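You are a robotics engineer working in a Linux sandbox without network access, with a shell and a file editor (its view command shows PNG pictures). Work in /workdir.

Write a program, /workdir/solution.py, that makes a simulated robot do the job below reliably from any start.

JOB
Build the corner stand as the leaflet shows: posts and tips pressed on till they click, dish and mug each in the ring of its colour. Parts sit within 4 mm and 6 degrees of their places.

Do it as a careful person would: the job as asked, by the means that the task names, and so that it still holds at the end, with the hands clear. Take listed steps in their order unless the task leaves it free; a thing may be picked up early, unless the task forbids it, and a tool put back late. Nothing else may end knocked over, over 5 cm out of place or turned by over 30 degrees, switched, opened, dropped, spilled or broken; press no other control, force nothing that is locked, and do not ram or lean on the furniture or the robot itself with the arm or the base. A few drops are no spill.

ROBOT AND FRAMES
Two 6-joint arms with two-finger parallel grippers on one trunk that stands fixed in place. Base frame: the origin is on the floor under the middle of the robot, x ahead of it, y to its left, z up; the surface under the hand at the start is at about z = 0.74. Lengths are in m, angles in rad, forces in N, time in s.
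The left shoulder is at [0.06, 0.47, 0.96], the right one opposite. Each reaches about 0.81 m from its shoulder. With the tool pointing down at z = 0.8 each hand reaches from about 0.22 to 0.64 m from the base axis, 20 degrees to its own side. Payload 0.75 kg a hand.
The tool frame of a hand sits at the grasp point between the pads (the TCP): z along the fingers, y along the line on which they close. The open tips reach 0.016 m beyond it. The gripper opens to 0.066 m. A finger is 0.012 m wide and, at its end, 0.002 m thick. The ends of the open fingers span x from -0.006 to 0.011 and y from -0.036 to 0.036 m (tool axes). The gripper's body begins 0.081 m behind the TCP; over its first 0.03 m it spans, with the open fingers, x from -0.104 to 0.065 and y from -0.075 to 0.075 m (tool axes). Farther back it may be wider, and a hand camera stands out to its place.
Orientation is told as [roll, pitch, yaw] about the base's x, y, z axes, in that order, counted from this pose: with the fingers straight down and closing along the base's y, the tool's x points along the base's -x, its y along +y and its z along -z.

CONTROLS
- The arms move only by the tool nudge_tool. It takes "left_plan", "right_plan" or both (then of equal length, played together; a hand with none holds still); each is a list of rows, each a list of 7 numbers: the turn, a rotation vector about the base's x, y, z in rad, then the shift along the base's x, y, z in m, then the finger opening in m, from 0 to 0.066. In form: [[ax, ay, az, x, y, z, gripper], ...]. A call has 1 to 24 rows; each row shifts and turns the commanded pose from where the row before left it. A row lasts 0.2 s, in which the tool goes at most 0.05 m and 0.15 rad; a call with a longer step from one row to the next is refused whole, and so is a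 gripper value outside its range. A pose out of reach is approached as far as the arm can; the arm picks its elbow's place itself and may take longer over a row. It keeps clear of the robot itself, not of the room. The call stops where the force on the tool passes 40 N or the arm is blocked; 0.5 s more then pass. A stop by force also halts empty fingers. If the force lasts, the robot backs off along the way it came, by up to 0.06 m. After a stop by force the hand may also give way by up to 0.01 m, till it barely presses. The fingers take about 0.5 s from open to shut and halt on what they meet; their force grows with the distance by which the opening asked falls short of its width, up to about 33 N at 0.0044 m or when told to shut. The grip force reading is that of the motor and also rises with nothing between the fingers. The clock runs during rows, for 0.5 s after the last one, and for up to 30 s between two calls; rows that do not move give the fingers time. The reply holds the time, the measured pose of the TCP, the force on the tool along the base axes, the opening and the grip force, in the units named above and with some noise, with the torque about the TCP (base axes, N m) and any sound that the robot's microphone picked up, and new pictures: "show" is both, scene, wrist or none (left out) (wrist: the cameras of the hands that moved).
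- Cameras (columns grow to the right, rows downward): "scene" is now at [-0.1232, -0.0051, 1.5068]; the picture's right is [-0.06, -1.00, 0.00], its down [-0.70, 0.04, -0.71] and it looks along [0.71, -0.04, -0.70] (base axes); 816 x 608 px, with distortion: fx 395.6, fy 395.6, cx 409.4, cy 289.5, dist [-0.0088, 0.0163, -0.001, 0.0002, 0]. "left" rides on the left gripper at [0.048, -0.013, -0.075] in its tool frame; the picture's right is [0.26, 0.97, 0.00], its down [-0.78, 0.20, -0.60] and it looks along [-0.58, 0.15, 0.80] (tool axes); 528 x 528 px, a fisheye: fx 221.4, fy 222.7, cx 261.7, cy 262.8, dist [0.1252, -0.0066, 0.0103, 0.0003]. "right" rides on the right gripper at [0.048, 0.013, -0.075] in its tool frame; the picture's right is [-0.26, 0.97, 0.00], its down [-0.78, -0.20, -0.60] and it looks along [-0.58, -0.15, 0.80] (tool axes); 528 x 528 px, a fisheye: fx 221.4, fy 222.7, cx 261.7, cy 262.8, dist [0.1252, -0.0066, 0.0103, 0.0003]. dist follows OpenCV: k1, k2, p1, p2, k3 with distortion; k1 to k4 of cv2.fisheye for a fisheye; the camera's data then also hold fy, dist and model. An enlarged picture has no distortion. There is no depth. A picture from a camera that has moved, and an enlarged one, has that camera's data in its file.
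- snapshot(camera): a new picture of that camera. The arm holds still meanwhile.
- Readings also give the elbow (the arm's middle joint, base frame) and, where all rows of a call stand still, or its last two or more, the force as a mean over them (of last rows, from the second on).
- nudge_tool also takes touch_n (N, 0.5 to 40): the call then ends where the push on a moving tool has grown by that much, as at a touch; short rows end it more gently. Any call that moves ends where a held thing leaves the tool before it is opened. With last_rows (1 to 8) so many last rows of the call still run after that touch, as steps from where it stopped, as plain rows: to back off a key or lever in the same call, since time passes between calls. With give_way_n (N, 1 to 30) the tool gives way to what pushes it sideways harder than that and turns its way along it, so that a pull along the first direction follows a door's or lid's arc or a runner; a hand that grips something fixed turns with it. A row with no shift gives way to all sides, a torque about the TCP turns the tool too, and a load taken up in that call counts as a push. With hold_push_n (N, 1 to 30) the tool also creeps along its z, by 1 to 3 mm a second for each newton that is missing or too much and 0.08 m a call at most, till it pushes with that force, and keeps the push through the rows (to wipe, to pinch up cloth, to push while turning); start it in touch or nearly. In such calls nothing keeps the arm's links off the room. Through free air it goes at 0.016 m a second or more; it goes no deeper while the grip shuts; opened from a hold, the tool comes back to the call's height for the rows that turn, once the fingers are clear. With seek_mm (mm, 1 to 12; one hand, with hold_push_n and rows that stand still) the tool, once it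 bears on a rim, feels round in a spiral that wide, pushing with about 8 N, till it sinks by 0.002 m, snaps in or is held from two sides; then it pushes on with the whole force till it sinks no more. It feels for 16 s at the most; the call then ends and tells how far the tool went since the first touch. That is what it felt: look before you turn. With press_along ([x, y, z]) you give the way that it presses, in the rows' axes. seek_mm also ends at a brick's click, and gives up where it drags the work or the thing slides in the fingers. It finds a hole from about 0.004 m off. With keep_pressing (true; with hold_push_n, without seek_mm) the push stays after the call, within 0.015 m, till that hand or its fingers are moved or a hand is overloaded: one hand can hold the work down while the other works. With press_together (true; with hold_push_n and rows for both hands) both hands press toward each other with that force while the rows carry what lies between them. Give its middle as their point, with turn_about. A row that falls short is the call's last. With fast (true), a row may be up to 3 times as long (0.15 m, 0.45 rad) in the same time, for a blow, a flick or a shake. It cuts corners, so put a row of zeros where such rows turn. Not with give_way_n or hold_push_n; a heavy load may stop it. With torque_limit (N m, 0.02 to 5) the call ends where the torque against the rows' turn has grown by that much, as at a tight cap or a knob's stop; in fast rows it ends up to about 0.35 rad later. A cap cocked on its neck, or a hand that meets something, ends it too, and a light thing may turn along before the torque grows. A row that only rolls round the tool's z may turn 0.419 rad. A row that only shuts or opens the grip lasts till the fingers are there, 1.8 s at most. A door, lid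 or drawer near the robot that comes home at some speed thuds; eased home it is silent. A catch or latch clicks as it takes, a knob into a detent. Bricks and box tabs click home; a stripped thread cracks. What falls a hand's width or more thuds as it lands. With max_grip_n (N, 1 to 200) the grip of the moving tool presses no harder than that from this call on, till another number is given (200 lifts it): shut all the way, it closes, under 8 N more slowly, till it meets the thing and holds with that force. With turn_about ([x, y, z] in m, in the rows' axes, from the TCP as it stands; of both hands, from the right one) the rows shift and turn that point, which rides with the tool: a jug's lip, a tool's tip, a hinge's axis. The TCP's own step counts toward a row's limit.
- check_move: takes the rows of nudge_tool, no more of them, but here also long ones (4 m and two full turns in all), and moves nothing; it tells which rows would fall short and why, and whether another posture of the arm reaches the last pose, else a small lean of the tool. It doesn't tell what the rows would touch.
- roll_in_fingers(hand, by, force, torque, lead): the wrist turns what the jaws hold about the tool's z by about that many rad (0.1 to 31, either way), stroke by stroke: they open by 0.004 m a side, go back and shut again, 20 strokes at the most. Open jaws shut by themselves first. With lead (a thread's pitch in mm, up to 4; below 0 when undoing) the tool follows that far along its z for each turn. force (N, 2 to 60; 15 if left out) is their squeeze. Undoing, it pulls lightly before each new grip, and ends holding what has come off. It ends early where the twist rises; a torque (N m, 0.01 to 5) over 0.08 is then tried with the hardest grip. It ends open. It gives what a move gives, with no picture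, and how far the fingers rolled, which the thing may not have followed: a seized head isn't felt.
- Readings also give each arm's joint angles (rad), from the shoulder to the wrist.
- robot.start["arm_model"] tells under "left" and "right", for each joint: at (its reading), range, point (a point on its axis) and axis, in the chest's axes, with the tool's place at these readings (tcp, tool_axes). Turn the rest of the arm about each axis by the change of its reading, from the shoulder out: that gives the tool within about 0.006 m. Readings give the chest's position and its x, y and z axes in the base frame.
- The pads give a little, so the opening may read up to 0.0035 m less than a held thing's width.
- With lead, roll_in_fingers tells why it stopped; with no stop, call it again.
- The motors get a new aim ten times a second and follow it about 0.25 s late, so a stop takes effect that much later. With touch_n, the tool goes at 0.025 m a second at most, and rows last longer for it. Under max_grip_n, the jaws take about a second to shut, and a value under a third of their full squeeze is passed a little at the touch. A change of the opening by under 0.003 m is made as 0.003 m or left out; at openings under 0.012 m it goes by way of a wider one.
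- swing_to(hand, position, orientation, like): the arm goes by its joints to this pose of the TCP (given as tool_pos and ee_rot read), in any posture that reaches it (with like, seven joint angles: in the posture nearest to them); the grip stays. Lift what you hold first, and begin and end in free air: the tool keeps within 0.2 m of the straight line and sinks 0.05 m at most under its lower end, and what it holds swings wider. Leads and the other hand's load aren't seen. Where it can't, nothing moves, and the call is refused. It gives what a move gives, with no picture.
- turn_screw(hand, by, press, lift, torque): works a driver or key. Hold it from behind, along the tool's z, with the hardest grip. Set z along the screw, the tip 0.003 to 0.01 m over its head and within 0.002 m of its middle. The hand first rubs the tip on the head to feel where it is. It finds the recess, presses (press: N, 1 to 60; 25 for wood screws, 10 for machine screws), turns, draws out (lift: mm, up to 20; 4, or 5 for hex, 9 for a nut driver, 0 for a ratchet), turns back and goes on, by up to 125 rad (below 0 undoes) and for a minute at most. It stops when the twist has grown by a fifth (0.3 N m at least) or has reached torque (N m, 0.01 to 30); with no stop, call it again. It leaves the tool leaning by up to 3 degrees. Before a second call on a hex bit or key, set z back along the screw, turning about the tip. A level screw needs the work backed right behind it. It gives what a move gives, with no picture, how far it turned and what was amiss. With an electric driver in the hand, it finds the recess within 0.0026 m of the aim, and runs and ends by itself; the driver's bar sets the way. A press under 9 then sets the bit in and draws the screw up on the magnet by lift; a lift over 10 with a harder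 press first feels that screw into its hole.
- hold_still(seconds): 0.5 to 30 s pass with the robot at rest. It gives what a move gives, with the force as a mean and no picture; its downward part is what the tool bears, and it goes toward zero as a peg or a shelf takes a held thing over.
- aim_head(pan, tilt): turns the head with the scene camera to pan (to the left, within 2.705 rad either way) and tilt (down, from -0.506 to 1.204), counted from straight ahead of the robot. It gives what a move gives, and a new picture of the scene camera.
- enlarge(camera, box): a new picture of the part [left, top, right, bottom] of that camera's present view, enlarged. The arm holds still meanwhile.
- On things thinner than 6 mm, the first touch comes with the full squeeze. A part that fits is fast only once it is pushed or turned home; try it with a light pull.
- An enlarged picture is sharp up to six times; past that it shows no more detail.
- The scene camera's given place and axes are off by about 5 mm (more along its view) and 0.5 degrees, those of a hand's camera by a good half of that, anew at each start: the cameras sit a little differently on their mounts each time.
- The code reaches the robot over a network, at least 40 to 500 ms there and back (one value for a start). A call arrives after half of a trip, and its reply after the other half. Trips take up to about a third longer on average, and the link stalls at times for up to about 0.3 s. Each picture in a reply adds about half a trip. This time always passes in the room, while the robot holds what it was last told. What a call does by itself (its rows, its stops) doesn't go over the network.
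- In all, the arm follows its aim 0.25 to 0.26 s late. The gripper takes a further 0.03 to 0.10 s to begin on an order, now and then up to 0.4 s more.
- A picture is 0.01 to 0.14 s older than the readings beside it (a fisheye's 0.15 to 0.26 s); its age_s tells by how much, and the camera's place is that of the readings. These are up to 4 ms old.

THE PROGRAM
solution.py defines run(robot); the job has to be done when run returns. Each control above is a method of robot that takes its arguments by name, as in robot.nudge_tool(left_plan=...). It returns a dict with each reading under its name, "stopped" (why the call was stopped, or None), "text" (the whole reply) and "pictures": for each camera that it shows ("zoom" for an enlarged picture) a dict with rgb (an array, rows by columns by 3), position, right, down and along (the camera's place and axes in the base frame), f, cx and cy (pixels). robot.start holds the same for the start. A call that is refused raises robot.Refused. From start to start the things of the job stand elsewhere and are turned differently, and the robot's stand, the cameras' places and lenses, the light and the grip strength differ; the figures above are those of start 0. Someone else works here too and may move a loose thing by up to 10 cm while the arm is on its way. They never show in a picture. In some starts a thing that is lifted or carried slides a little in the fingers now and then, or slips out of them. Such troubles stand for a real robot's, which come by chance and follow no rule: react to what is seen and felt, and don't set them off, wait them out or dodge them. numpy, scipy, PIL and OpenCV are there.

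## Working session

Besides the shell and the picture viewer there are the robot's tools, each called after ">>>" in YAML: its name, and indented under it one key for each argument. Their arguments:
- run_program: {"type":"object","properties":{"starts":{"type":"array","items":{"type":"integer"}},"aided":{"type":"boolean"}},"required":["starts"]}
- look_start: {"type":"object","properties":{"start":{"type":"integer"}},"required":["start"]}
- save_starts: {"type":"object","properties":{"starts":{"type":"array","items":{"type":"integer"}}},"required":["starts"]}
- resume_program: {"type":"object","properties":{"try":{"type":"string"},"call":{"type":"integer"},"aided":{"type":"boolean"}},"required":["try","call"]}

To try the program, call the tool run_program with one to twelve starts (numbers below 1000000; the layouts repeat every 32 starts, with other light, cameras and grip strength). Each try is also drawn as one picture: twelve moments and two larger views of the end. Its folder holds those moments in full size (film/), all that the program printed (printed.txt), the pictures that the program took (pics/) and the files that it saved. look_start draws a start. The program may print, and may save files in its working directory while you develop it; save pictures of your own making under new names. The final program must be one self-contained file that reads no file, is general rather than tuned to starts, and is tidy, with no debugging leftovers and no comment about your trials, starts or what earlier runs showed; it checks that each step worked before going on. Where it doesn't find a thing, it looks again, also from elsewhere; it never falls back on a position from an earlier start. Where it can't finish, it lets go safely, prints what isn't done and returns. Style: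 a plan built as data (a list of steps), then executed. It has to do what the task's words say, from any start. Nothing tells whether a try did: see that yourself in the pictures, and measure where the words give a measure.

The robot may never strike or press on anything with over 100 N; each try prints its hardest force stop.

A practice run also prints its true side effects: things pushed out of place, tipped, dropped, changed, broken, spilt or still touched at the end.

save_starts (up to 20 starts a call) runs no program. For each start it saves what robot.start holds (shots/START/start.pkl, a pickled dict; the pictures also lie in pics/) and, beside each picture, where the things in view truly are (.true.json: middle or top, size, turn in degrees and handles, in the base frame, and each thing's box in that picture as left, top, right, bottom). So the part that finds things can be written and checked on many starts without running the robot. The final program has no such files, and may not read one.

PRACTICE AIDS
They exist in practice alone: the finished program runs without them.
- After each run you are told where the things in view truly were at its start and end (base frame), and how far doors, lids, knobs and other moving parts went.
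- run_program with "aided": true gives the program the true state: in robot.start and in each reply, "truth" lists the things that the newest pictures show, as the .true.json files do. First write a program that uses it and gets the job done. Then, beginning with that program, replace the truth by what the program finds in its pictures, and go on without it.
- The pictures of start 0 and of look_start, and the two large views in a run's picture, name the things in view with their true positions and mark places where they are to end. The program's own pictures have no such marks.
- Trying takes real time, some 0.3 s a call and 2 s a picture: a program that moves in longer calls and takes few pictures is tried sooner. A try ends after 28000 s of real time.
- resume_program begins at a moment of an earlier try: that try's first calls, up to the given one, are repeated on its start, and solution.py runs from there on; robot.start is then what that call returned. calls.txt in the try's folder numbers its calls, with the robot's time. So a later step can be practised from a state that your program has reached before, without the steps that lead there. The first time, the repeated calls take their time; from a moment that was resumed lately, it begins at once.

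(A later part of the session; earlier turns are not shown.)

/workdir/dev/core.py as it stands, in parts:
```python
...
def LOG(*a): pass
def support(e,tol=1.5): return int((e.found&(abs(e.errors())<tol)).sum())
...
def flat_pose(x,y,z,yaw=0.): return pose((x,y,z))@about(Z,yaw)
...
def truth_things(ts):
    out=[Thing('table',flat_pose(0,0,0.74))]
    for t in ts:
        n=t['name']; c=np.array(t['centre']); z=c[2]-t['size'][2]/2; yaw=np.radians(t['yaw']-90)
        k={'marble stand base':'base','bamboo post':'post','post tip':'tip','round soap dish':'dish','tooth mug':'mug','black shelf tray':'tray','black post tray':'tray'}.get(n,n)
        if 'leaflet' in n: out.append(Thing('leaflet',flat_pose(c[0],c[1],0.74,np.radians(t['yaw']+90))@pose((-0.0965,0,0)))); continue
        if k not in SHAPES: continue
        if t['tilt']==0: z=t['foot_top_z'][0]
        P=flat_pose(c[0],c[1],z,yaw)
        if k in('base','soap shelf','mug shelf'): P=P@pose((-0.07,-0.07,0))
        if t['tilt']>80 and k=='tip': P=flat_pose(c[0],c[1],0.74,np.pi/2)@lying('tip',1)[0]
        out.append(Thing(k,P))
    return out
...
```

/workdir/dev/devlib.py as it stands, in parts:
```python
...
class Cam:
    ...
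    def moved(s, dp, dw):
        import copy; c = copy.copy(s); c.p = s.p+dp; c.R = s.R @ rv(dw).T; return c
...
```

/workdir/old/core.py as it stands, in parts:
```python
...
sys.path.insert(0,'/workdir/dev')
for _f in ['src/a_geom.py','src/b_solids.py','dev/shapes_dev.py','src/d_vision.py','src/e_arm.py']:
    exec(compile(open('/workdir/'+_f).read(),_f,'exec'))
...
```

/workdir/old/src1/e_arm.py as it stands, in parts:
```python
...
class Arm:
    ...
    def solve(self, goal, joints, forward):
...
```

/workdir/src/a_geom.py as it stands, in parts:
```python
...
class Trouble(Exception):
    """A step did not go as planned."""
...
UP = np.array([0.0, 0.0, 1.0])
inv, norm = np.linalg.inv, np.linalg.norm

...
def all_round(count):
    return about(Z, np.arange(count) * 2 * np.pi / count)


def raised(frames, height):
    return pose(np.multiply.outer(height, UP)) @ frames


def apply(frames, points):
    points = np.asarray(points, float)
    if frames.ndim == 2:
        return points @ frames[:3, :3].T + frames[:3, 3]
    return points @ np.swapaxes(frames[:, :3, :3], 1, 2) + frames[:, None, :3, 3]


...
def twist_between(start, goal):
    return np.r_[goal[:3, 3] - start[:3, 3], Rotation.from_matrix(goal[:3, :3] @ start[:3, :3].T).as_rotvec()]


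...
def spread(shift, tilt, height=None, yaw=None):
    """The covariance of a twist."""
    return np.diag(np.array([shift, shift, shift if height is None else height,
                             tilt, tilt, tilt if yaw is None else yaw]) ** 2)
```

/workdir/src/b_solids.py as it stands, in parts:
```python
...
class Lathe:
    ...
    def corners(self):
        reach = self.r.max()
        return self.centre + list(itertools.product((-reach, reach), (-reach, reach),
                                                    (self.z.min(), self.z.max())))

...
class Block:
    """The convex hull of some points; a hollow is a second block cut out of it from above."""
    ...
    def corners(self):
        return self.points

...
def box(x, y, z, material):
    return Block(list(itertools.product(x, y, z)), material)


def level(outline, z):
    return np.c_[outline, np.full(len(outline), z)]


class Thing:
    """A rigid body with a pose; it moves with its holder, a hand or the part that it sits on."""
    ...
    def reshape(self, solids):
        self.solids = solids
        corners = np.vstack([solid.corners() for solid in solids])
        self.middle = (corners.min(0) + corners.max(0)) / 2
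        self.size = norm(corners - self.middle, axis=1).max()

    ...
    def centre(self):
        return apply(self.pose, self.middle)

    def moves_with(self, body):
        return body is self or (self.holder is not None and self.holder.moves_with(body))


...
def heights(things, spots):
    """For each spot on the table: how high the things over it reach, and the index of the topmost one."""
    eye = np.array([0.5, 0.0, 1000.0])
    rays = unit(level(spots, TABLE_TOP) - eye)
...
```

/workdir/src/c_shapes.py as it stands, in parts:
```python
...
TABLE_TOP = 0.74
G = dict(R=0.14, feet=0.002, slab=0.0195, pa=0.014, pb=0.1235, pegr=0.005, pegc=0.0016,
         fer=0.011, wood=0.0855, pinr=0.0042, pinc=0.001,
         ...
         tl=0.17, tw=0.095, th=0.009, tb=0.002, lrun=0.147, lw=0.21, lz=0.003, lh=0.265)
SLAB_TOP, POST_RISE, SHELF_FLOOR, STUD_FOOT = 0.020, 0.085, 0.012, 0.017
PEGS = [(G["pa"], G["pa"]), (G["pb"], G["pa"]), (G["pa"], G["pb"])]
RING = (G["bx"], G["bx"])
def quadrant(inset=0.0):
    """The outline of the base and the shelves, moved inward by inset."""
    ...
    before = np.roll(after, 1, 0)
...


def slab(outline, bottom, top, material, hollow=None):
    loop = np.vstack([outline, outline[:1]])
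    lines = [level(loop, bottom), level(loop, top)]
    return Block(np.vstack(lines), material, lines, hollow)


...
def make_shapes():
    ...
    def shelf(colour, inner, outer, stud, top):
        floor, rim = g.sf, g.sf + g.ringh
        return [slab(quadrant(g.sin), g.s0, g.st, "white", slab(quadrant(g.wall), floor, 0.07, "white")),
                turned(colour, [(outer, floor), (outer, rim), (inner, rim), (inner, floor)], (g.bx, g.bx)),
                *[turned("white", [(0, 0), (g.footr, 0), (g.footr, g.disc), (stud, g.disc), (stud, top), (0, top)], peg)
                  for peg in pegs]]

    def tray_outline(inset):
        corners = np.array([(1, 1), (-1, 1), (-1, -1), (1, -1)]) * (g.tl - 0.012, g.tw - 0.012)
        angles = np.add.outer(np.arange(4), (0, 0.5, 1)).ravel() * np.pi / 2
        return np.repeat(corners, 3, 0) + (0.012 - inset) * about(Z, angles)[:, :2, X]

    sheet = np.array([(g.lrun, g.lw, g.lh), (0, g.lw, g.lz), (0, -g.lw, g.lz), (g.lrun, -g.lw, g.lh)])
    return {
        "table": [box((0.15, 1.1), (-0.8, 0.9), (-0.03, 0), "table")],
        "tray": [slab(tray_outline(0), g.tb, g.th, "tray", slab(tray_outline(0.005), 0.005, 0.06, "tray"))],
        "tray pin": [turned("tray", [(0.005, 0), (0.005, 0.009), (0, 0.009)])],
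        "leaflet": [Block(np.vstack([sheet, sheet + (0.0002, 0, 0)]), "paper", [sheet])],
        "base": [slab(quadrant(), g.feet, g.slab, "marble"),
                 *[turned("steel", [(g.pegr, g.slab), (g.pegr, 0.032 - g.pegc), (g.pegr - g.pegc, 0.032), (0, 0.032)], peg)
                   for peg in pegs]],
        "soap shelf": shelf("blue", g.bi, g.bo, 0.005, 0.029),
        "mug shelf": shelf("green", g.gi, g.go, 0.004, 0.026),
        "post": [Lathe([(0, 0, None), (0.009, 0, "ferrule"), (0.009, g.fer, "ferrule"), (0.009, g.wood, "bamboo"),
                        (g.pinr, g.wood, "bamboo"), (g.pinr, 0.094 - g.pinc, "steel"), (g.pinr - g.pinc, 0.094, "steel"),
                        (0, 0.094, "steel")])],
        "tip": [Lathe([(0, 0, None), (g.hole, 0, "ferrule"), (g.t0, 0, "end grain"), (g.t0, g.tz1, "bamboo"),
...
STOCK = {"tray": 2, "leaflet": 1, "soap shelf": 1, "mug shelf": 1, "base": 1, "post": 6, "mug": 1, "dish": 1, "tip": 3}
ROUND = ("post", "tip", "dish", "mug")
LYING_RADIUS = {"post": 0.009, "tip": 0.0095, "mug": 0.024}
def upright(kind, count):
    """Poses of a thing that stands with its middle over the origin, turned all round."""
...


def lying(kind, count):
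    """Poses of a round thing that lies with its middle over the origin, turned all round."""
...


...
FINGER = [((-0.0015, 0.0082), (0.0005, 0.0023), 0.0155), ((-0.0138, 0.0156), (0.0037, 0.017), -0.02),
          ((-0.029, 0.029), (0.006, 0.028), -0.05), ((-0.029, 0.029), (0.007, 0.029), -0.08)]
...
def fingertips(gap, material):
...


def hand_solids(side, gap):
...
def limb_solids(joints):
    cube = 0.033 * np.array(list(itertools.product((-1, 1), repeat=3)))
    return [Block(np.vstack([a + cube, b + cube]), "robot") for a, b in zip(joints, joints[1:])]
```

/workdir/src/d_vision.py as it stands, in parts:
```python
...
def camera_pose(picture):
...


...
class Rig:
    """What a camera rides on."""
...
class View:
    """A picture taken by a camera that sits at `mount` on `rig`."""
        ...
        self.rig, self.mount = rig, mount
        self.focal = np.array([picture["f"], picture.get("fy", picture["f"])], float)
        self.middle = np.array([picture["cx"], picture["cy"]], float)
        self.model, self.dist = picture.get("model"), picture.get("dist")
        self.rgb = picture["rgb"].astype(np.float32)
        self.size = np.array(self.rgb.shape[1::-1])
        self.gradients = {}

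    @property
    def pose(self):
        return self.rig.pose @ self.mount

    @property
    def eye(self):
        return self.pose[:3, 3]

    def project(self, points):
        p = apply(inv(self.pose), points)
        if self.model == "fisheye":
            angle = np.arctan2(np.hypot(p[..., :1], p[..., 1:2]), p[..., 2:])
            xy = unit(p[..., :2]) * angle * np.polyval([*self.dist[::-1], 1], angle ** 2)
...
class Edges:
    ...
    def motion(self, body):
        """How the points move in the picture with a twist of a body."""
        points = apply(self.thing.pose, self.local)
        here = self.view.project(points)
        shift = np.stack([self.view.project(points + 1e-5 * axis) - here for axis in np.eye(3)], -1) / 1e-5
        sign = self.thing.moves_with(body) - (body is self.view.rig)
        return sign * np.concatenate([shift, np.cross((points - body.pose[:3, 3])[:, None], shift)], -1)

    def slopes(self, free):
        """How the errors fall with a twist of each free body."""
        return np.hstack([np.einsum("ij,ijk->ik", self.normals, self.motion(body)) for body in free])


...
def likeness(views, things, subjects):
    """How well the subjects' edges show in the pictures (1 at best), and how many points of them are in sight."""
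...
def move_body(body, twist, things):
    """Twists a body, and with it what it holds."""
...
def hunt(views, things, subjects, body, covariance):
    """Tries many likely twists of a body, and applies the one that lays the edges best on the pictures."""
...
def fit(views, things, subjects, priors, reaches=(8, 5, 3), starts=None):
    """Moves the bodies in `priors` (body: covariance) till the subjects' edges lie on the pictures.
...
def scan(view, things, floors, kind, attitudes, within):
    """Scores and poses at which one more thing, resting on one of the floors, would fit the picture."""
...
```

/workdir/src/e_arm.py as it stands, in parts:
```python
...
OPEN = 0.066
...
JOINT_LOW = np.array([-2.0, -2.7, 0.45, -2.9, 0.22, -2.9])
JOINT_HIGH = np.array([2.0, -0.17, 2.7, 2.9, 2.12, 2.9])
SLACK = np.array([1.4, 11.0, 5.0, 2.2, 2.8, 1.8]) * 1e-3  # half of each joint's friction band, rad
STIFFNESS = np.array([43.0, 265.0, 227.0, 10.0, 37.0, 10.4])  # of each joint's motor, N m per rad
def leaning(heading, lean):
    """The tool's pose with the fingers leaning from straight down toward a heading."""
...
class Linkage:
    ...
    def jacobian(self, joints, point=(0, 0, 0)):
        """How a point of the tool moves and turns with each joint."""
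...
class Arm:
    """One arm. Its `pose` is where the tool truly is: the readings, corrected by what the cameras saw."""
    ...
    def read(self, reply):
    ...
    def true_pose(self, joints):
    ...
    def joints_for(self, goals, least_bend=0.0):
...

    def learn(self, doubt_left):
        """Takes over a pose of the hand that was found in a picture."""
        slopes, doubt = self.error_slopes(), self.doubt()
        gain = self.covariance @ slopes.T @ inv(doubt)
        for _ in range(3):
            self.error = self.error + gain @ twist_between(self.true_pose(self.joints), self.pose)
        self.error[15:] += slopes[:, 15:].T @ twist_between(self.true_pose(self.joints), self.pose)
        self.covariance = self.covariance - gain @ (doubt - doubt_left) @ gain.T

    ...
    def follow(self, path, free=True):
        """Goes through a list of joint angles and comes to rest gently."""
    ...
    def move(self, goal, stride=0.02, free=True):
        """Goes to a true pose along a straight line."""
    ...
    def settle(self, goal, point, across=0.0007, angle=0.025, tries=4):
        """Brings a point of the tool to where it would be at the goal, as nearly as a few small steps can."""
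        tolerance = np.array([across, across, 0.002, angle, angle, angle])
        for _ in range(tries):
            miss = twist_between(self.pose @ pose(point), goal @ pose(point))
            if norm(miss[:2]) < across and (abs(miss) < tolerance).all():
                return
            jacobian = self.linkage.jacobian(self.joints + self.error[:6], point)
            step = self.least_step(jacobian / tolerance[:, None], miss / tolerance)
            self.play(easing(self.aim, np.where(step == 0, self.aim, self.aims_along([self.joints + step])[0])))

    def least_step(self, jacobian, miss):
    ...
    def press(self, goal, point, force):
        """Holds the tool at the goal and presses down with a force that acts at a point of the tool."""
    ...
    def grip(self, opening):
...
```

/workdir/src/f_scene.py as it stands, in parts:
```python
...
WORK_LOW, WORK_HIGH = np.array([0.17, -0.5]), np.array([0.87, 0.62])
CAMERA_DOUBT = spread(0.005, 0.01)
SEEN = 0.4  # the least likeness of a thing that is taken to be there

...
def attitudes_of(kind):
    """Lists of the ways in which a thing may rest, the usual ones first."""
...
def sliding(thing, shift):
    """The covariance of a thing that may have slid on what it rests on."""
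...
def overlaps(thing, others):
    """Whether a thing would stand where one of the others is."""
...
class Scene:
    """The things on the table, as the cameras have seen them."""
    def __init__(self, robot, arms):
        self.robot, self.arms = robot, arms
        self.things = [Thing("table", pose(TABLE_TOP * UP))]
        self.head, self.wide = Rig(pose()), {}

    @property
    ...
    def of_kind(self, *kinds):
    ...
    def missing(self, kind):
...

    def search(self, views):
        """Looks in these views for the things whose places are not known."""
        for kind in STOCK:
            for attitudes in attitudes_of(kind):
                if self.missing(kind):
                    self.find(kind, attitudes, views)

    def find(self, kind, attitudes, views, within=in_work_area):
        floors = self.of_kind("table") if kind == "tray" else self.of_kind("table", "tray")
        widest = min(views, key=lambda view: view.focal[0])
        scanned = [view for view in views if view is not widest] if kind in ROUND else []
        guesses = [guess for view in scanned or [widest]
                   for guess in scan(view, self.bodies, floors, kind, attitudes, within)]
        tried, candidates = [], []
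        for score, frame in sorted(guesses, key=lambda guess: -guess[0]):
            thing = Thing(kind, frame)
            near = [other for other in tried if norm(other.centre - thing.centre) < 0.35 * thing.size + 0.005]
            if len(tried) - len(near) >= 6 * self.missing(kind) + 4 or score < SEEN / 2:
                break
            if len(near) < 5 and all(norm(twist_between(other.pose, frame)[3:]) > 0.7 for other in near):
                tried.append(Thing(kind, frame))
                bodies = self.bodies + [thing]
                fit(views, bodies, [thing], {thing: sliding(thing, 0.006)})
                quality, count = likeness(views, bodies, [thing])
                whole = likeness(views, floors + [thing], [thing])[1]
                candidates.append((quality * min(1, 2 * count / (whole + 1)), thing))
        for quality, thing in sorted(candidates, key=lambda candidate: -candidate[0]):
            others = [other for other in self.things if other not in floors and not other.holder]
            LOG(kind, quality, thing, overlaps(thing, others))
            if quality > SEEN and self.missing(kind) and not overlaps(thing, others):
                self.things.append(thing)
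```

```bash
cd /workdir && python3 - <<'E'
s=open('src/c_shapes.py').read()
i=s.index('G = dict('); j=s.index('SLAB_TOP,')
s=s[:i]+'''G = dict(R=0.14, feet=0.0025, slab=0.0194, pa=0.014, pb=0.1235, pegr=0.0049, pegc=0.0016,
         fer=0.012, wood=0.085, pinr=0.004, pinc=0.001,
         sin=0.0, s0=0.009, sf=0.012, st=0.024, wall=0.003, ringh=0.006, bx=0.0637, bi=0.0301, bo=0.0334,
         gi=0.0262, go=0.0293, footr=0.01, disc=0.0146,
         t0=0.009, tz1=0.007, t2=0.01, tz2=0.0145, t3=0.0079, hole=0.0045, tz3=0.0197,
         dr=0.028, di=0.025, dz=0.0225, d0=0.002, mr=0.0238, mi=0.0212, mz=0.0735, m0=0.0015,
         tl=0.171, tw=0.095, th=0.007, tb=0.005, lrun=0.142, lw=0.21, lz=0.003, lh=0.265)
'''+s[j:]
s=s.replace('''def slab(outline, bottom, top, material, hollow=None):
    loop = np.vstack([outline, outline[:1]])
    lines = [level(loop, bottom), level(loop, top)]
    return Block(np.vstack(lines), material, lines, hollow)
''','''def slab(material, outline, sections, hollow=None):
    """A block through an outline at several (inset, height)."""
    loops = [level(outline(inset), z)[np.r_[0:len(outline(0)), 0]] for inset, z in sections]
    return Block(np.vstack(loops), material, loops, hollow)
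''')
s=s.replace('''slab(quadrant(g.sin), g.s0, g.st, "white", slab(quadrant(g.wall), floor, 0.07, "white"))''','''slab("white", quadrant, [(g.sin, g.s0), (g.sin, g.st)], slab("white", quadrant, [(g.wall, floor), (g.wall, 0.07)]))''')
s=s.replace('''slab(tray_outline(0), g.tb, g.th, "tray", slab(tray_outline(0.005), 0.005, 0.06, "tray"))''','''slab("tray", tray_outline, [(0, g.tb), (0, g.th), (0.0045, 0.011)], slab("tray", tray_outline, [(0.007, 0.005), (0.007, 0.06)]))''')
s=s.replace('''slab(quadrant(), g.feet, g.slab, "marble")''','''slab("marble", quadrant, [(0, g.feet), (0, g.slab)])''')
open('src/c_shapes.py','w').write(s)

s=open('src/d_vision.py').read()
s=s.replace('''        points = apply(self.thing.pose, self.local)
        here = self.view.project(points)
        shift = np.stack([self.view.project(points + 1e-5 * axis) - here for axis in np.eye(3)], -1) / 1e-5
        sign = self.thing.moves_with(body) - (body is self.view.rig)
''','''        sign = self.thing.moves_with(body) - (body is self.view.rig)
        if not sign:
            return np.zeros((len(self), 2, 6))
        points = apply(self.thing.pose, self.local)
        here = self.view.project(points)
        shift = np.stack([self.view.project(points + 1e-5 * axis) - here for axis in np.eye(3)], -1) / 1e-5
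''')
open('src/d_vision.py','w').write(s)

s=open('src/e_arm.py').read()
s=s.replace('''        jacobian = self.linkage.jacobian(self.joints + self.error[:6], point)
        self.slack = np.sign(np.linalg.solve(jacobian, np.r_[-force * UP, 0, 0, 0]))
        aim = self.joints_for(goal) + self.sag + self.slack * SLACK - force * jacobian[Z] / STIFFNESS
''','''        levers = -self.linkage.jacobian(self.joints + self.error[:6], point)[Z]
        self.slack = np.clip(levers / 0.05, -1, 1) * (force > 0)
        aim = self.joints_for(goal) + self.sag + self.slack * SLACK + force * levers / STIFFNESS
''')
s=s.replace('''    def learn(self, doubt_left):''','''    def looseness(self, slide):
        """The covariance of the held thing's pose; it slides between the pads more readily than across them."""
        axes, lever = self.pose[:3, :3], self.held.place - self.pose[:3, 3]
        carry = np.block([[axes, np.cross(axes.T, lever).T], [np.zeros((3, 3)), axes]])
        return carry @ np.diag(np.square([slide, 0.0007, slide, 0.025, 20 * slide, 0.025])) @ carry.T

    def learn(self, doubt_left):''')
open('src/e_arm.py','w').write(s)

s=open('src/f_scene.py').read()
s=s.replace('''        self.head, self.wide = Rig(pose()), {}
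''','''        self.head = Rig(camera_pose(robot.start["pictures"]["scene"]))
''')
i=s.index('    def search(self, views):')
s=s[:i]+'''    def aim_head(self):
        x, y, z = np.r_[(WORK_LOW + WORK_HIGH) / 2, TABLE_TOP] - self.head.pose[:3, 3]
        reply = self.robot.aim_head(pan=float(np.arctan2(y, x)), tilt=float(np.arctan2(-z, np.hypot(x, y))))
        self.head.pose = camera_pose(reply["pictures"]["scene"])

    def view(self, arm=None, points=None):
        """A new picture by an arm's camera or else the head's, enlarged round some points if they are given."""
        camera, *carrier = (arm.name, arm.hand, arm.camera.pose) if arm else ("scene", self.head)
        if points is None:
            return View(self.robot.snapshot(camera=camera)["pictures"][camera], *carrier)
        whole = View(self.robot.start["pictures"][camera], *carrier)
        pixels = whole.project(points)
        size = whole.size * np.clip((np.ptp(pixels, axis=0) / whole.size).max() * 1.1, 1 / 6, 0.9)
        corner = np.clip((pixels.min(0) + pixels.max(0) - size) / 2, 0, whole.size - size)
        reply = self.robot.enlarge(camera=camera, box=[int(side) for side in (*corner, *(corner + size))])
        return View(reply["pictures"]["zoom"], *carrier)

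    def calibrate_camera(self, arm):
        """Finds how the camera sits on the hand, from where it shows the open fingertips."""
        pictures = [self.robot.start["pictures"][arm.name], self.robot.snapshot(camera=arm.name)["pictures"][arm.name]]
        views = [View(picture, arm.camera) for picture in pictures]
        fingers = Thing("fingers", pose(), fingertips(OPEN, "finger"))
        things = [fingers, Thing("backdrop", pose(), [box((-5, 5), (-5, 5), (0.3, 0.4), "paper")])]
        start, doubt = arm.camera.pose, spread(0.003, 0.004)
        hunt(views, things, [fingers], arm.camera, doubt)
        fit(views, things, [fingers], {arm.camera: doubt / 4}, (4, 3, 3), {arm.camera: start})
        LOG("camera", arm.name, twist_between(start, arm.camera.pose), likeness(views, things, [fingers]))

    def landmarks(self):
        return [thing for thing in self.of_kind(*STOCK) if thing.kind != "leaflet" and not thing.in_hand]

    def refine(self, views, head_doubt):
        """Lays all known things on the head's pictures, and so finds how the head truly stands."""
        landmarks = self.landmarks()
        fit(views, self.bodies, landmarks,
            {self.head: head_doubt, **{thing: sliding(thing, 0.01) for thing in landmarks if not thing.holder}})

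    def survey(self):
        """Checks from the head that every thing is where it was, and looks for those that are not."""
        strips = np.linspace(WORK_LOW[1], WORK_HIGH[1], 8)
        views = [self.view()] + [
            self.view(points=level(list(itertools.product((WORK_LOW[0], WORK_HIGH[0]), sides)), TABLE_TOP))
            for sides in zip(strips[0::2], strips[3::2])]
        if self.landmarks():
            self.follow_stand(views)
            self.refine(views, CAMERA_DOUBT / 25)
            for thing in self.landmarks():
                quality, share = self.sighting(views, thing)
                LOG("recheck", thing, quality, share)
                if quality < SEEN / 2 and share > 0.4:
                    self.forget(thing)
        self.search(views)

    def follow_stand(self, views):
        """Finds the stand again, with all that is on it, if it has been moved."""
        for base in self.of_kind("base"):
            parts = [thing for thing in self.things if thing.moves_with(base)]
            before, best = base.pose, likeness(views, self.bodies, parts)[0]
            if best < SEEN:
                for shift in (0.05, 0.015):
                    hunt(views[:1], self.bodies, parts, base, spread(shift, 1e-4, 1e-4, 4 * shift))
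                if likeness(views, self.bodies, parts)[0] < best:
                    move_body(base, twist_between(base.pose, before), self.things)

    def sighting(self, views, thing):
        """The likeness of a thing to these views, and the share of its outline that nothing hides."""
        bodies = self.bodies + [thing] * (thing not in self.things)
        quality, count = likeness(views, bodies, [thing])
        return quality, count / (likeness(views, self.of_kind("table") + [thing], [thing])[1] + 1)

    def forget(self, thing):
        self.things.remove(thing)
        for other in self.things:
            if other.holder is thing:
                other.holder = None

    def search(self, views):
        """Looks in these views for the things whose places are not known."""
        for kind in STOCK:
            for attitudes in attitudes_of(kind):
                if self.missing(kind):
                    self.find(kind, attitudes, views)
                    if views[0].rig is self.head and kind in ("tray", "base"):
                        self.refine(views, CAMERA_DOUBT)

    def find(self, kind, attitudes, views, within=in_work_area):
        floors = self.of_kind("table") if kind == "tray" else self.of_kind("table", "tray")
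        scanned = views[1:] if kind in ROUND and len(views) > 1 else views[:1]
        guesses = [guess for view in scanned for guess in scan(view, self.bodies, floors, kind, attitudes, within)]
        tried, candidates = [], []
        for score, frame in sorted(guesses, key=lambda guess: -guess[0]):
            thing = Thing(kind, frame)
            near = [other for other in tried if norm(other.centre - thing.centre) < 0.35 * thing.size + 0.005]
            if len(tried) - len(near) >= 7 * self.missing(kind) + 3 or score < SEEN / 2:
                break
            if len(near) < 5 and all(norm(twist_between(other.pose, frame)[3:]) > 0.7 for other in near):
                tried.append(Thing(kind, frame))
                fit(views, self.bodies + [thing], [thing], {thing: sliding(thing, 0.006)})
                quality, share = self.sighting(views, thing)
                candidates.append((quality * min(1, 2 * share), thing))
        for quality, thing in sorted(candidates, key=lambda candidate: -candidate[0]):
            others = [other for other in self.things if other not in floors and not other.holder]
            LOG("found", kind, quality, thing, overlaps(thing, others))
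            if quality > SEEN and self.missing(kind) and not overlaps(thing, others):
                self.things.append(thing)

    def look(self, arm, part=None, support=None, closely=False):
        """Finds from an arm's camera where its hand truly is, and where the things near it are.

        The part is the one that the hand is about to take, holds or has let go. If it is going onto a support,
        the head's camera looks at the two from a second side.
        """
        arm.rest()
        views = [self.view(arm)]
        if closely:
            views.append(self.view(arm, part.centre + 0.02 * CUBE + part.size * CUBE / 2))
        if support:
            views.append(self.view(None, np.vstack([thing.centre + thing.size * CUBE / 2 for thing in (part, support)])))
        landmarks = [thing for thing in self.landmarks() if norm(thing.centre - views[0].eye) < 0.35 + thing.size]
        starts = {body: body.pose for body in (self.head, *self.bodies)}
        priors = {arm.hand: arm.doubt(), **{thing: sliding(thing, 0.0015) for thing in landmarks if not thing.holder}}
        hunt(views[:1], self.bodies, landmarks, arm.hand, 2 * arm.doubt())
        if support:
            priors[self.head] = CAMERA_DOUBT / 10
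            if support.holder:
                priors[support] = spread(0.0005, 0.004)
        subjects = landmarks + [part] * (part not in (None, *landmarks))
        if part:
            priors[part] = (arm.looseness(0.003) if part.in_hand else
                            spread(0.002, 0.03) if support else sliding(part, 0.004))
            hunt(views[:2 if closely else 1], self.bodies, [part], part, priors[part])
        doubts = fit(views, self.bodies, subjects, priors, starts={arm.hand: starts[arm.hand]})
        qualities = likeness(views, self.bodies, landmarks)[0], likeness(views, self.bodies, [part])[0] if part else 1
        LOG("look", self, arm, part, views, subjects, starts, qualities)
        if min(qualities) < SEEN:
            for body, frame in starts.items():
                body.pose = frame
            raise Trouble(f"the {arm.name} camera does not show the {part.kind if part else 'things'} where expected")
        arm.learn(doubts[arm.hand] + spread(0.0004, 0.002))
        return views

'''+s[s.index('    def find(',i)+10**9:]
s=s.replace('''SEEN = 0.4 ''','''SEEN = 0.35''')
open('src/f_scene.py','w').write(s.rstrip()+'\n')

s=open('src/a_geom.py').read()
s=s.replace('inv, norm =','CUBE = np.array(list(itertools.product((-1, 1), repeat=3)))\ninv, norm =')
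open('src/a_geom.py','w').write(s)
s=open('src/c_shapes.py').read()
s=s.replace('''    cube = 0.033 * np.array(list(itertools.product((-1, 1), repeat=3)))
    return [Block(np.vstack([a + cube, b + cube]), "robot")''','''    return [Block(np.vstack([a + 0.033 * CUBE, b + 0.033 * CUBE]), "robot")''')
open('src/c_shapes.py','w').write(s)
s=open('src/b_solids.py').read()
s=s.replace('''    def moves_with(self, body):''','''    @property
    def in_hand(self):
        return self.holder is not None and self.holder.kind == "hand"

    def moves_with(self, body):''')
open('src/b_solids.py','w').write(s)
E
cat > src/g_routes.py <<'E'


# ----------------------------------------------------------------------------
# Grasps, and routes from where a part is to its seat
# ----------------------------------------------------------------------------

WIDTH = {"post": 0.018, "tip": 0.02, "dish": 0.056, "mug": 0.048, "soap shelf": 0.003, "mug shelf": 0.003}
# For each round part: the heights at which it may be taken, how far down the fingers, and what each way costs.
HOLDS = {"post": [(0.068, 0.002, 0.0), (0.068, 0.011, 0.5)], "tip": [(0.0145, 0.009, 0.0), (0.012, 0.011, 0.5)],
         "dish": [(0.016, 0.009, 0.0)], "mug": [(0.052, 0.002, 0.0)]}
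RELAY_COST = 5.0


def opening_for(part):
    return min(WIDTH[part.kind] + 0.02, OPEN)


def grasps_of(kind):
    """Poses of the tool in a part's frame, and their costs: a round part by its sides, a shelf by its wall."""
    def fingers_at(point, heading, leans, depth):
        return pose(point) @ leaning(heading, leans) @ pose((-0.003, 0, -depth))

    if kind in ROUND:
        leans = np.arange(-3.1, 3.15, 0.1)
        return (np.vstack([fingers_at(height * UP, 0, leans, depth) for height, depth, _ in HOLDS[kind]]),
                np.concatenate([cost + np.minimum((leans - 0.35) ** 2, 1.5) for *_, cost in HOLDS[kind]]))
    leans, wall, walls = np.arange(-0.3, 0.75, 0.1), quadrant(0.0015), []
    for start, end, share in ((0, 1, 0.42), (0, 1, 0.54), (-1, 0, 0.58), (-1, 0, 0.46), (4, 5, 0.5), (9, 10, 0.5)):
        along = wall[end] - wall[start]
        for way in (along, -along):
            walls.append(fingers_at((*wall[start] + share * along, 0.022), np.arctan2(way[1], way[0]), leans, 0.009))
    return np.vstack(walls), np.tile((leans - 0.2) ** 2, len(walls))


def same_poses(kind, frame):
    """The poses in which a part looks as it does in this one, and in which the fingers can get round it."""
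    return frame @ all_round(1 if kind not in ROUND else 24 if abs(frame[2, 2]) > 0.5 else 2)


def surface_points(solid, spacing):
    points = []
    for a, b, c in solid.corners()[ConvexHull(solid.corners()).simplices]:
        count = int(max(norm(b - a), norm(c - a), norm(c - b)) / spacing * 1.5) + 1
        points += [a + (i * (b - a) + j * (c - a)) / count for i in range(count + 1) for j in range(count + 1 - i)]
    points = np.array(points)
    return np.vstack([solid.corners(), points[np.unique(points // spacing, axis=0, return_index=True)[1]]])


@functools.cache
def hand_points(side, opening):
    """Points on the hand, and the distance that each is to keep: more where the hand's place is known less well."""
    spacings = (0.005, 0.005, 0.012, 0.012, 0.02, 0.028, 0.02, 0.014)
    points = np.vstack(list(map(surface_points, hand_solids(side, opening), spacings)))
    return points, 0.08 * (FINGER[0][2] - points[:, Z])


class Terrain:
    """The things as seen from straight above: how high they reach, and how much room there is beside them."""

    CELL, LAYER = 0.0025, 0.003
    CORNER = WORK_LOW - 0.1

    def __init__(self, things):
        self.cells = np.stack(np.meshgrid(*map(np.arange, self.CORNER, WORK_HIGH + 0.1, [self.CELL] * 2), indexing="ij"), -1)
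        self.height = heights(things, self.cells.reshape(-1, 2))[0].reshape(self.cells.shape[:2])
        levels = np.arange(TABLE_TOP + 1e-4, self.height.max() + self.LAYER, self.LAYER)
        self.beside = np.array([cv2.distanceTransform((self.height < z).astype(np.uint8), cv2.DIST_L2, 5).clip(0, 255)
                                .astype(np.uint8) for z in levels])

    def room_at(self, points):
        """How far each point could be moved sideways before it met something."""
        row, column = np.moveaxis(np.clip((points[..., :2] - self.CORNER) / self.CELL + 0.5, 0,
                                          np.array(self.height.shape) - 1).astype(int), -1, 0)
        layer = np.clip((points[..., Z] - TABLE_TOP) / self.LAYER + 1, 0, len(self.beside) - 1).astype(int)
        return np.where(points[..., Z] > self.height[row, column], self.beside[layer, row, column] - 0.5, -1) * self.CELL

    def room(self, arm, joints, opening, under=0.001, load=np.zeros((0, 3))):
        """The room round an arm in each posture, with some points that it carries and a gap kept under it all."""
        points, margins = hand_points(arm.side, opening)
        _, _, elbow, wrist, *_ = arm.linkage.frames(joints + arm.error[:6])
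        forearm = np.linspace(elbow[:, :3, 3], wrist[:, :3, 3], 12, axis=1)
        points = np.hstack([apply(arm.true_pose(joints), np.vstack([points, load])), forearm])
        margins = np.r_[margins, np.zeros(len(load)), np.full(12, 0.05)]
        return (self.room_at(points - np.outer(margins + under, UP)) - margins).min(1)

    def free_spots(self, trays, radius):
        """Places on and between the trays where the floor is level and clear all round."""
        outline = np.vstack([apply(tray.pose, tray.solids[0].corners())[:, :2] for tray in trays])
        sides = ConvexHull(outline).equations
        disc = cv2.getStructuringElement(cv2.MORPH_ELLIPSE, (2 * int(radius / self.CELL) + 1,) * 2)
        free = ((cv2.dilate(self.height, disc) - cv2.erode(self.height, disc) < 0.001) & (self.height < TABLE_TOP + 0.007)
                & (self.cells @ sides[:, :2].T + sides[:, 2] < -0.02).all(-1))
        spots, depths = np.dstack([self.cells, self.height])[free], cv2.distanceTransform(free.astype(np.uint8), cv2.DIST_L2, 5)[free]
        chosen = []
        while len(spots):
            chosen.append(spots[depths.argmax()])
            apart = norm(spots - chosen[-1], axis=1) > 0.045
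            spots, depths = spots[apart], depths[apart]
        return chosen

    def path(self, arm, goal, opening):
        """Joint angles that lead straight up, across at the least safe height, and straight down to the goal."""
        load = np.zeros((0, 3))
        if arm.held:
            load = apply(inv(arm.pose) @ arm.held.pose, np.vstack([surface_points(s, 0.012) for s in arm.held.solids]))
        for height in max(arm.pose[2, 3], goal[2, 3]) + np.arange(0, 0.4, 0.025):
            up, down = (arm.joints_for(raised(end, np.linspace(0, height - end[2, 3], int((height - end[2, 3]) / 0.025) + 2)),
                                       JOINT_LOW[2]).clip(JOINT_LOW - 0.1, JOINT_HIGH) for end in (arm.pose, goal))
            across = np.linspace(up[-1], down[-1], int(max(abs(down[-1] - up[-1]) / (0.045, 0.06, 0.1, 0.12, 0.12, 0.12))) + 2)
            path = np.vstack([up[1:], across[1:], down[-2::-1]])
            if self.room(arm, across, opening, 0.025, load).min() > 0.025 and abs(np.diff(path, axis=0)).max() < 0.6:
                return path
        raise Trouble(f"the {arm.name} arm has no free way")


class Planner:
    """Chooses the arm, the grasp and any stops on the table by which a part gets to its seat."""

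    def __init__(self, scene, part, seat):
        self.scene, self.part, self.seats = scene, part, same_poses(part.kind, seat)
        self.terrain = Terrain([thing for thing in scene.things if thing is not part])
        self.grasps, self.grasp_costs = grasps_of(part.kind)

    def costs(self, arm, frames, grasps, leniency=0.0):
        """How awkward it is to hold the part in each frame by each grasp; infinite where it can't be done."""
        tools = (frames[:, None] @ grasps).reshape(-1, 4, 4)
        costs, usable = np.full(len(tools), np.inf), np.flatnonzero(tools[:, 2, Z] < -0.25)
        margin = np.array([0.0, 0.02, 0.05, 0.15, 0.08, 0.15]) * (1 - leniency)
        for height in (0.025, 0.0):
            joints = arm.joints_for(raised(tools[usable], height)).reshape(-1, 6)
            within = ((joints > JOINT_LOW + margin) & (joints < JOINT_HIGH - margin)).all(1)
            usable, joints = usable[within], joints[within]
        for some in np.array_split(np.arange(len(usable)), len(usable) // 300 + 1) if len(usable) else ():
            room = self.terrain.room(arm, joints[some], opening_for(self.part), 0.001 - 0.002 * leniency)
            _, _, bend, roll, wrist, spin = joints[some].T
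            costs[usable[some]] = np.where(
                room < 0.003 - 0.002 * leniency, np.inf,
                (0.006 / room.clip(0.001, 0.02)) ** 2 + (np.maximum(0.95 - bend, 0) / 0.33) ** 2
                + (np.maximum(0.7 - wrist, 0) / 0.35) ** 2 + 0.6 * roll ** 2 + 0.08 * spin ** 2)
        return costs.reshape(len(frames), len(grasps))

    @functools.cached_property
    def direct(self):
        """For each arm and grasp: the cost of going straight to the seat."""
        return {arm: self.costs(arm, self.seats, self.grasps).min(0) + self.grasp_costs for arm in self.scene.arms}

    @functools.cached_property
    def relays(self):
        """Poses in which the part may be put down, the cost of going on from each, and `direct` by way of them."""
        kind, trays = self.part.kind, self.scene.of_kind("tray")
        attitudes = [pose()] if kind in ROUND else list(upright(kind, 12))
        if kind in LYING_RADIUS and self.part.pose[2, 2] < 0.5:
            attitudes += list(lying(kind, 12))
        spots = self.terrain.free_spots(trays, 0.7 * self.part.size + 0.01) if trays else []
        stops = [same_poses(kind, pose(spot) @ attitude) for spot in spots for attitude in attitudes]
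        if not stops:
            return np.zeros((0, 4, 4)), np.zeros(0), self.direct
        sizes = [len(stop) for stop in stops]
        reach = {arm: np.minimum.reduceat(self.costs(arm, np.vstack(stops), self.grasps), np.cumsum(sizes) - sizes)
                 for arm in self.scene.arms}
        onward = self.direct
        for _ in range(3):
            rest = RELAY_COST + np.min([(reach[arm] + onward[arm]).min(1) for arm in reach], axis=0)
            onward = {arm: np.minimum(self.direct[arm], (reach[arm] + rest[:, None]).min(0) + self.grasp_costs) for arm in reach}
        return np.vstack(stops), np.repeat(rest, sizes), onward

    def pick(self, by_relays):
        """The cost of the best route for a resting part, and the arm and the grasp with which it begins."""
        frames, choices = same_poses(self.part.kind, self.part.pose), []
        for arm, onward in (self.relays[2] if by_relays else self.direct).items():
            costs = self.costs(arm, frames, self.grasps) + onward
            frame, grasp = np.unravel_index(costs.argmin(), costs.shape)
            choices.append((costs.min(), arm, inv(self.part.pose) @ frames[frame] @ self.grasps[grasp]))
        return min(choices, key=lambda choice: choice[0])

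    def place(self, arm, to_seat=True):
        """Where a held part is to go next: its pose there, and whether that is its seat."""
        grasp = (inv(self.part.pose) @ arm.pose)[None]
        costs = self.costs(arm, self.seats, grasp, 1.0)[:, 0]
        if to_seat and costs.min() < RELAY_COST + 3:
            return self.seats[costs.argmin()], True
        stops, rest, _ = self.relays
        others = self.costs(arm, stops, grasp, 1.0)[:, 0] + np.minimum(rest, 100)
        if to_seat and costs.min() < others.min(initial=np.inf):
            return self.seats[costs.argmin()], True
        if not np.isfinite(others).any():
            raise Trouble(f"there is no place for the {self.part.kind}")
        return stops[others.argmin()], False
E
cat > src/h_job.py <<'E'


# ----------------------------------------------------------------------------
# The job
# ----------------------------------------------------------------------------

class Step(NamedTuple):
    part: str       # what is put on
    support: str    # the part that carries it
    seat: tuple     # its place in the support's frame
    depth: float    # how far it goes down over a peg or into a ring
    clicks: bool    # whether it is pressed on till it clicks

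    def __str__(self):
        return f"{self.part} on the {self.support}"


def leaflet_plan():
    """The leaflet's steps in order. Of three seats, the one that the others would hem in comes first."""
    pegs = [PEGS[2], PEGS[0], PEGS[1]]
    return [*[Step("post", "base", (*peg, SLAB_TOP), 0.012, True) for peg in pegs],
            Step("soap shelf", "base", (0, 0, SLAB_TOP + POST_RISE), 0.009, False),
            Step("dish", "soap shelf", (*RING, SHELF_FLOOR), 0.006, False),
            *[Step("post", "soap shelf", (*peg, STUD_FOOT), 0.012, True) for peg in pegs],
            Step("mug shelf", "soap shelf", (0, 0, STUD_FOOT + POST_RISE), 0.009, False),
            *[Step("tip", "mug shelf", (*peg, STUD_FOOT), 0.009, True) for peg in pegs],
            Step("mug", "mug shelf", (*RING, SHELF_FLOOR), 0.006, False)]


PRESS_FORCES = (3, 6, 9, 12, 15, 18, 21, 24, 27, 30, 33, 36)
ATTEMPTS = 8


def feet_of(part):
    """The points by which a part meets its seat."""
    return np.zeros((1, 3)) if part.kind in ROUND else level(PEGS, 0.0)


def misfit(part, seat):
    """How far a part's feet are beside and above their places in a seat, at most, and how far it leans."""
    offsets = apply(part.pose, feet_of(part)) - apply(seat, feet_of(part))
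    return norm(offsets[:, :2], axis=1).max(), offsets[:, Z].max(), np.arccos(min(part.pose[:3, Z] @ seat[:3, Z], 1))


class Builder:
    def __init__(self, robot):
        self.robot = robot
        self.arms = [Arm(robot, name) for name in ("left", "right")]
        self.scene = Scene(robot, self.arms)
        self.placed = {}

    def travel(self, arm, goal, opening=None):
        arm.opening = arm.opening if opening is None else opening
        terrain = Terrain([thing for thing in self.scene.things if thing is not arm.held])
        arm.follow(terrain.path(arm, goal, WIDTH[arm.held.kind] if arm.held else arm.opening))

    def park(self, arm):
        """Takes an arm out of the way of the other one and of the head's camera."""
        place = np.array([0.3, 0.55 * arm.side, 1.04])
        goal = pose(place) @ leaning(arm.heading(place), 0.3)
        if norm(arm.pose[:3, 3] - place) > 0.05:
            self.travel(arm, goal)

    def take_turn(self, arm):
        self.park(self.arms[arm is self.arms[0]])

    def view_from(self, arm, spot):
        """Holds an arm's camera over a spot on the table, and looks."""
        self.take_turn(arm)
        heading = arm.heading(np.r_[spot, 0])
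        self.travel(arm, pose((*spot, TABLE_TOP + 0.19)) @ leaning(heading, 0.15))
        return self.scene.look(arm)

    def prepare(self):
        for arm in self.arms:
            self.park(arm)
        self.scene.aim_head()
        for arm in self.arms:
            self.scene.calibrate_camera(arm)
        self.scene.survey()
        for arm in self.arms:
            for spot in ((0.4, 0.27), (0.38, 0.06)):
                self.view_from(arm, np.array(spot) * (1, arm.side))

    def seat_of(self, step):
        supports = self.scene.of_kind(step.support)
        if not supports:
            raise Trouble(f"the {step.support} is not to be seen")
        return supports[0], supports[0].pose @ pose(step.seat)

    def fetch(self, step):
        """Picks up the part of the step's kind that has the best route to the seat."""
        _, seat = self.seat_of(step)
        loose = [part for part in self.scene.of_kind(step.part) if not part.holder]
        loose = [part for part in loose if norm(part.place - seat[:3, 3]) < 0.02] or loose
        if not loose:
            raise Trouble(f"no loose {step.part} is to be seen")
        planners = [Planner(self.scene, part, seat) for part in loose]
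        best = lambda by_relays: min(((*planner.pick(by_relays), planner.part) for planner in planners), key=lambda route: route[0])
        cost, arm, grasp, part = best(False)
        if cost > RELAY_COST + 3:
            cost, arm, grasp, part = best(True)
        if not np.isfinite(cost):
            raise Trouble(f"no arm can take a {step.part} to its seat")
        LOG("route", step, cost, arm, grasp, part)
        self.take_turn(arm)
        self.pick(arm, part, grasp)
        return arm

    def pick(self, arm, part, grasp):
        def over(height):
            return raised(part.pose @ grasp, height)

        close = part.middle[Z] + 0.014
        self.travel(arm, over(close + 0.05), opening_for(part))
        self.scene.look(arm, part)
        arm.move(over(close))
        self.scene.look(arm, part, closely=part.kind == "tip")
        arm.move(over(close / 2), stride=0.01)
        arm.settle(over(close / 2), np.zeros(3), across=0.0015, tries=2)
        arm.move(over(0), stride=0.01)
        arm.settle(over(0), np.zeros(3), across=0.001, tries=3)
        LOG("grasp", arm, part, grasp)
        arm.grip(0.0)
        if not -0.004 < arm.gap - WIDTH[part.kind] < 0.003 or arm.gap < 0.001:
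            raise Trouble(f"the fingers did not close on the {part.kind}")
        part.pose = pose(-(inv(arm.pose) @ over(0))[Y, 3] * arm.pose[:3, Y]) @ part.pose
        part.holder, arm.held = arm.hand, part
        arm.move(raised(arm.pose, 0.025), stride=0.007)

    def deliver(self, arm, step):
        """Takes the held part to its seat, or to the next stop on the way there."""
        part, (support, seat) = arm.held, self.seat_of(step)
        frame, seated = Planner(self.scene, part, seat).place(arm)
        LOG("deliver", arm, frame, seated)
        if seated:
            self.seat(arm, step, support, inv(support.pose) @ frame)
        else:
            self.put_down(arm, frame)

    def put_down(self, arm, frame):
        part = arm.held

        def over(height):
            return raised(frame, height) @ inv(part.pose) @ arm.pose

        self.travel(arm, over(0.04))
        self.scene.look(arm, part)
        arm.move(over(0.012))
        self.scene.look(arm, part, closely=True)
        arm.settle(over(0.008), apply(inv(arm.pose), part.centre), across=0.003, angle=0.015)
        arm.move(over(-0.002), stride=0.005, free=False)
        self.let_go(arm)
        part.pose = pose((part.place - frame[:3, 3]) * (1, 1, 0)) @ frame
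        arm.move(raised(arm.pose, part.middle[Z] + 0.02), stride=0.01)

    def let_go(self, arm):
        part, arm.held = arm.held, None
        part.holder = None
        arm.grip(opening_for(part))

    def seat(self, arm, step, support, offset):
        part = arm.held

        def over(height):
            return raised(support.pose @ offset, height) @ inv(part.pose) @ arm.pose

        def foot():
            return apply(inv(arm.pose) @ part.pose, feet_of(part).mean(0))

        angle = 0.025 if part.kind in ROUND else 0.009
        self.travel(arm, over(step.depth + 0.035))
        self.scene.look(arm, part)
        for attempt in range(4):
            for height in (0.014, 0.007):
                arm.move(over(step.depth + height), stride=0.01)
                self.scene.look(arm, part, support, closely=part.kind in ("post", "tip"))
            arm.settle(over(step.depth + 0.004), foot(), angle=angle, tries=5)
            LOG("hover", arm, part, support.pose @ offset)
            arm.move(pose(-(apply(arm.pose, foot()) - apply(support.pose @ offset, feet_of(part).mean(0)))) @ arm.pose,
                     stride=0.005, free=False)
            arm.press(arm.pose, foot(), 1.5)
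            LOG("down", arm, part, support.pose @ offset)
            self.scene.look(arm, part, support)
            beside, above, _ = misfit(part, support.pose @ offset)
            LOG("down", arm, part, support.pose @ offset)
            if beside < 0.004 and above < step.depth / 2:
                break
        else:
            raise Trouble(f"the {step.part} does not go down onto its seat")
        if step.clicks:
            self.press_home(arm, foot())
        arm.press(arm.pose, foot(), 0)
        self.let_go(arm)
        part.pose = support.pose @ offset
        if step.clicks and not arm.clicked:
            raise Trouble(f"the {step.part} did not click")
        arm.move(raised(arm.pose, part.middle[Z] + 0.015), stride=0.01)
        self.scene.look(arm, part, support)
        beside, above, lean = misfit(part, support.pose @ offset)
        LOG("down", arm, part, support.pose @ offset)
        if not step.clicks and (beside > 0.004 or above > 0.003 or lean > 0.06):
            raise Trouble(f"the {step.part} does not sit in its place")
        if step.clicks:
            part.pose = support.pose @ offset
        part.holder, self.placed[step] = support, part

    def press_home(self, arm, point):
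        """Presses harder and harder till the part clicks."""
        start = arm.pose
        for force in PRESS_FORCES:
            if arm.clicked or arm.pose[2, 3] < start[2, 3] - 0.008:
                return
            arm.press(raised(start, arm.pose[2, 3] - start[2, 3]), point, force)
            LOG("press", arm, force, start)

    def is_done(self, step):
        part = self.placed.get(step)
        return part in self.scene.things and part.holder is not None

    def carry_out(self, step):
        arm = next((arm for arm in self.arms if arm.held), None) or self.fetch(step)
        arm.clicked = False
        self.deliver(arm, step)

    def recover(self):
        """Gets the hands clear after a trouble, and looks afresh at where everything is."""
        for arm in self.arms:
            if arm.held and arm.gap < 0.001:
                self.scene.forget(arm.held)
                arm.held = None
            if not arm.held and arm.opening == 0:
                arm.grip(min(arm.gap + 0.015, OPEN))
            self.park(arm)
        self.scene.survey()

    def build(self, plan):
        self.prepare()
        troubles = 0
        while troubles < ATTEMPTS and (to_do := [step for step in plan if not self.is_done(step)]):
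            try:
                self.carry_out(to_do[0])
            except Trouble as trouble:
                print(f"{to_do[0]}: {trouble}")
                troubles += 1
                self.recover()
        for arm in self.arms:
            self.park(arm)


def run(robot):
    Builder(robot).build(leaflet_plan())
E
cat > dev/t10.py <<'E'
# offline: routes for all layouts from the truth
import sys,time; sys.path.insert(0,'/workdir/dev')
from core import *
import json
def all_truth(s):
    seen=[]
    for cam in('scene','left','right'):
        for t in json.load(open(f'/workdir/shots/{s}/pics/000_{cam}.true.json'))['things']:
            if not any(u['name']==t['name'] and u['centre']==t['centre'] for u in seen): seen.append(t)
    return seen
for s in map(int,sys.argv[1:]):
    class R: start=pickle.load(open(f'/workdir/shots/{s}/start.pkl','rb'))
    b=Builder(R); sc=b.scene; sc.things=truth_things(all_truth(s)); base,=sc.of_kind('base')
    if not sc.of_kind('leaflet'): sc.things.append(Thing('leaflet',flat_pose(base.centre[0]+0.2,base.centre[1],0.74)))
    out=[]; t0=time.time()
    for step in leaflet_plan():
        try: support,seat=b.seat_of(step)
        except Trouble: out.append('??'); break
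        legs=''
        for leg in range(4):
            loose=[p for p in sc.of_kind(step.part) if not p.holder]
            if not loose: legs+='?'; break
            P=[Planner(sc,p,seat) for p in loose]
            best=lambda r:min(((*p.pick(r),p) for p in P),key=lambda r:r[0])
            cost,arm,grasp,pl=best(False)
            if cost>RELAY_COST+3: cost,arm,grasp,pl=best(True)
            if not np.isfinite(cost): legs+='FAIL'; pl.part.pose=seat; pl.part.holder=support; break
            arm.hand.pose=pl.part.pose@grasp; frame,seated=pl.place(arm)
            legs+='%s%.1f/%.0f'%(arm.name[0].upper(),np.arccos(-grasp[2,2]),cost); pl.part.pose=frame
            if seated: pl.part.holder=support; break
            legs+='>'
        out.append(legs)
    print(s,'%.0fs y%.2f'%(time.time()-t0,base.centre[1]),' '.join(out),flush=True)
E
(python3 dev/t10.py 0 31 & python3 dev/t10.py 3 2; wait)
```

```text
0 18s y-0.01 R0.4/1 R0.6/1 R0.3/0 L0.1/1 R0.4/0 R0.5/1 R0.8/1 R0.4/1 L0.3/1 R0.6/1 R0.8/1 R0.5/1 R0.6/1
3 26s y0.20 L0.3/0 L0.5/1 L0.5/1 L0.0/0 L0.7/3 L0.6/1 L0.6/1 L0.8/3 L0.1/0 L0.2/0 L0.5/0 R0.6/7>L0.1/0 FAIL
31 27s y0.07 R0.4/0 L0.6/1 R0.7/2 L0.1/0 R0.7/2 R0.4/1 R0.9/3 R0.8/2 L0.1/0 L0.6/1 L0.6/1 R2.3/12>R0.9/1 R0.8/1
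2 35s y-0.01 R0.3/0 R0.7/1 R0.4/1 L0.1/1 R0.4/1 R0.4/1 R0.8/1 R0.5/1 L0.3/1 R0.5/1 R0.1/6>L0.6/1 R1.7/9>R0.9/1 R0.6/1
```

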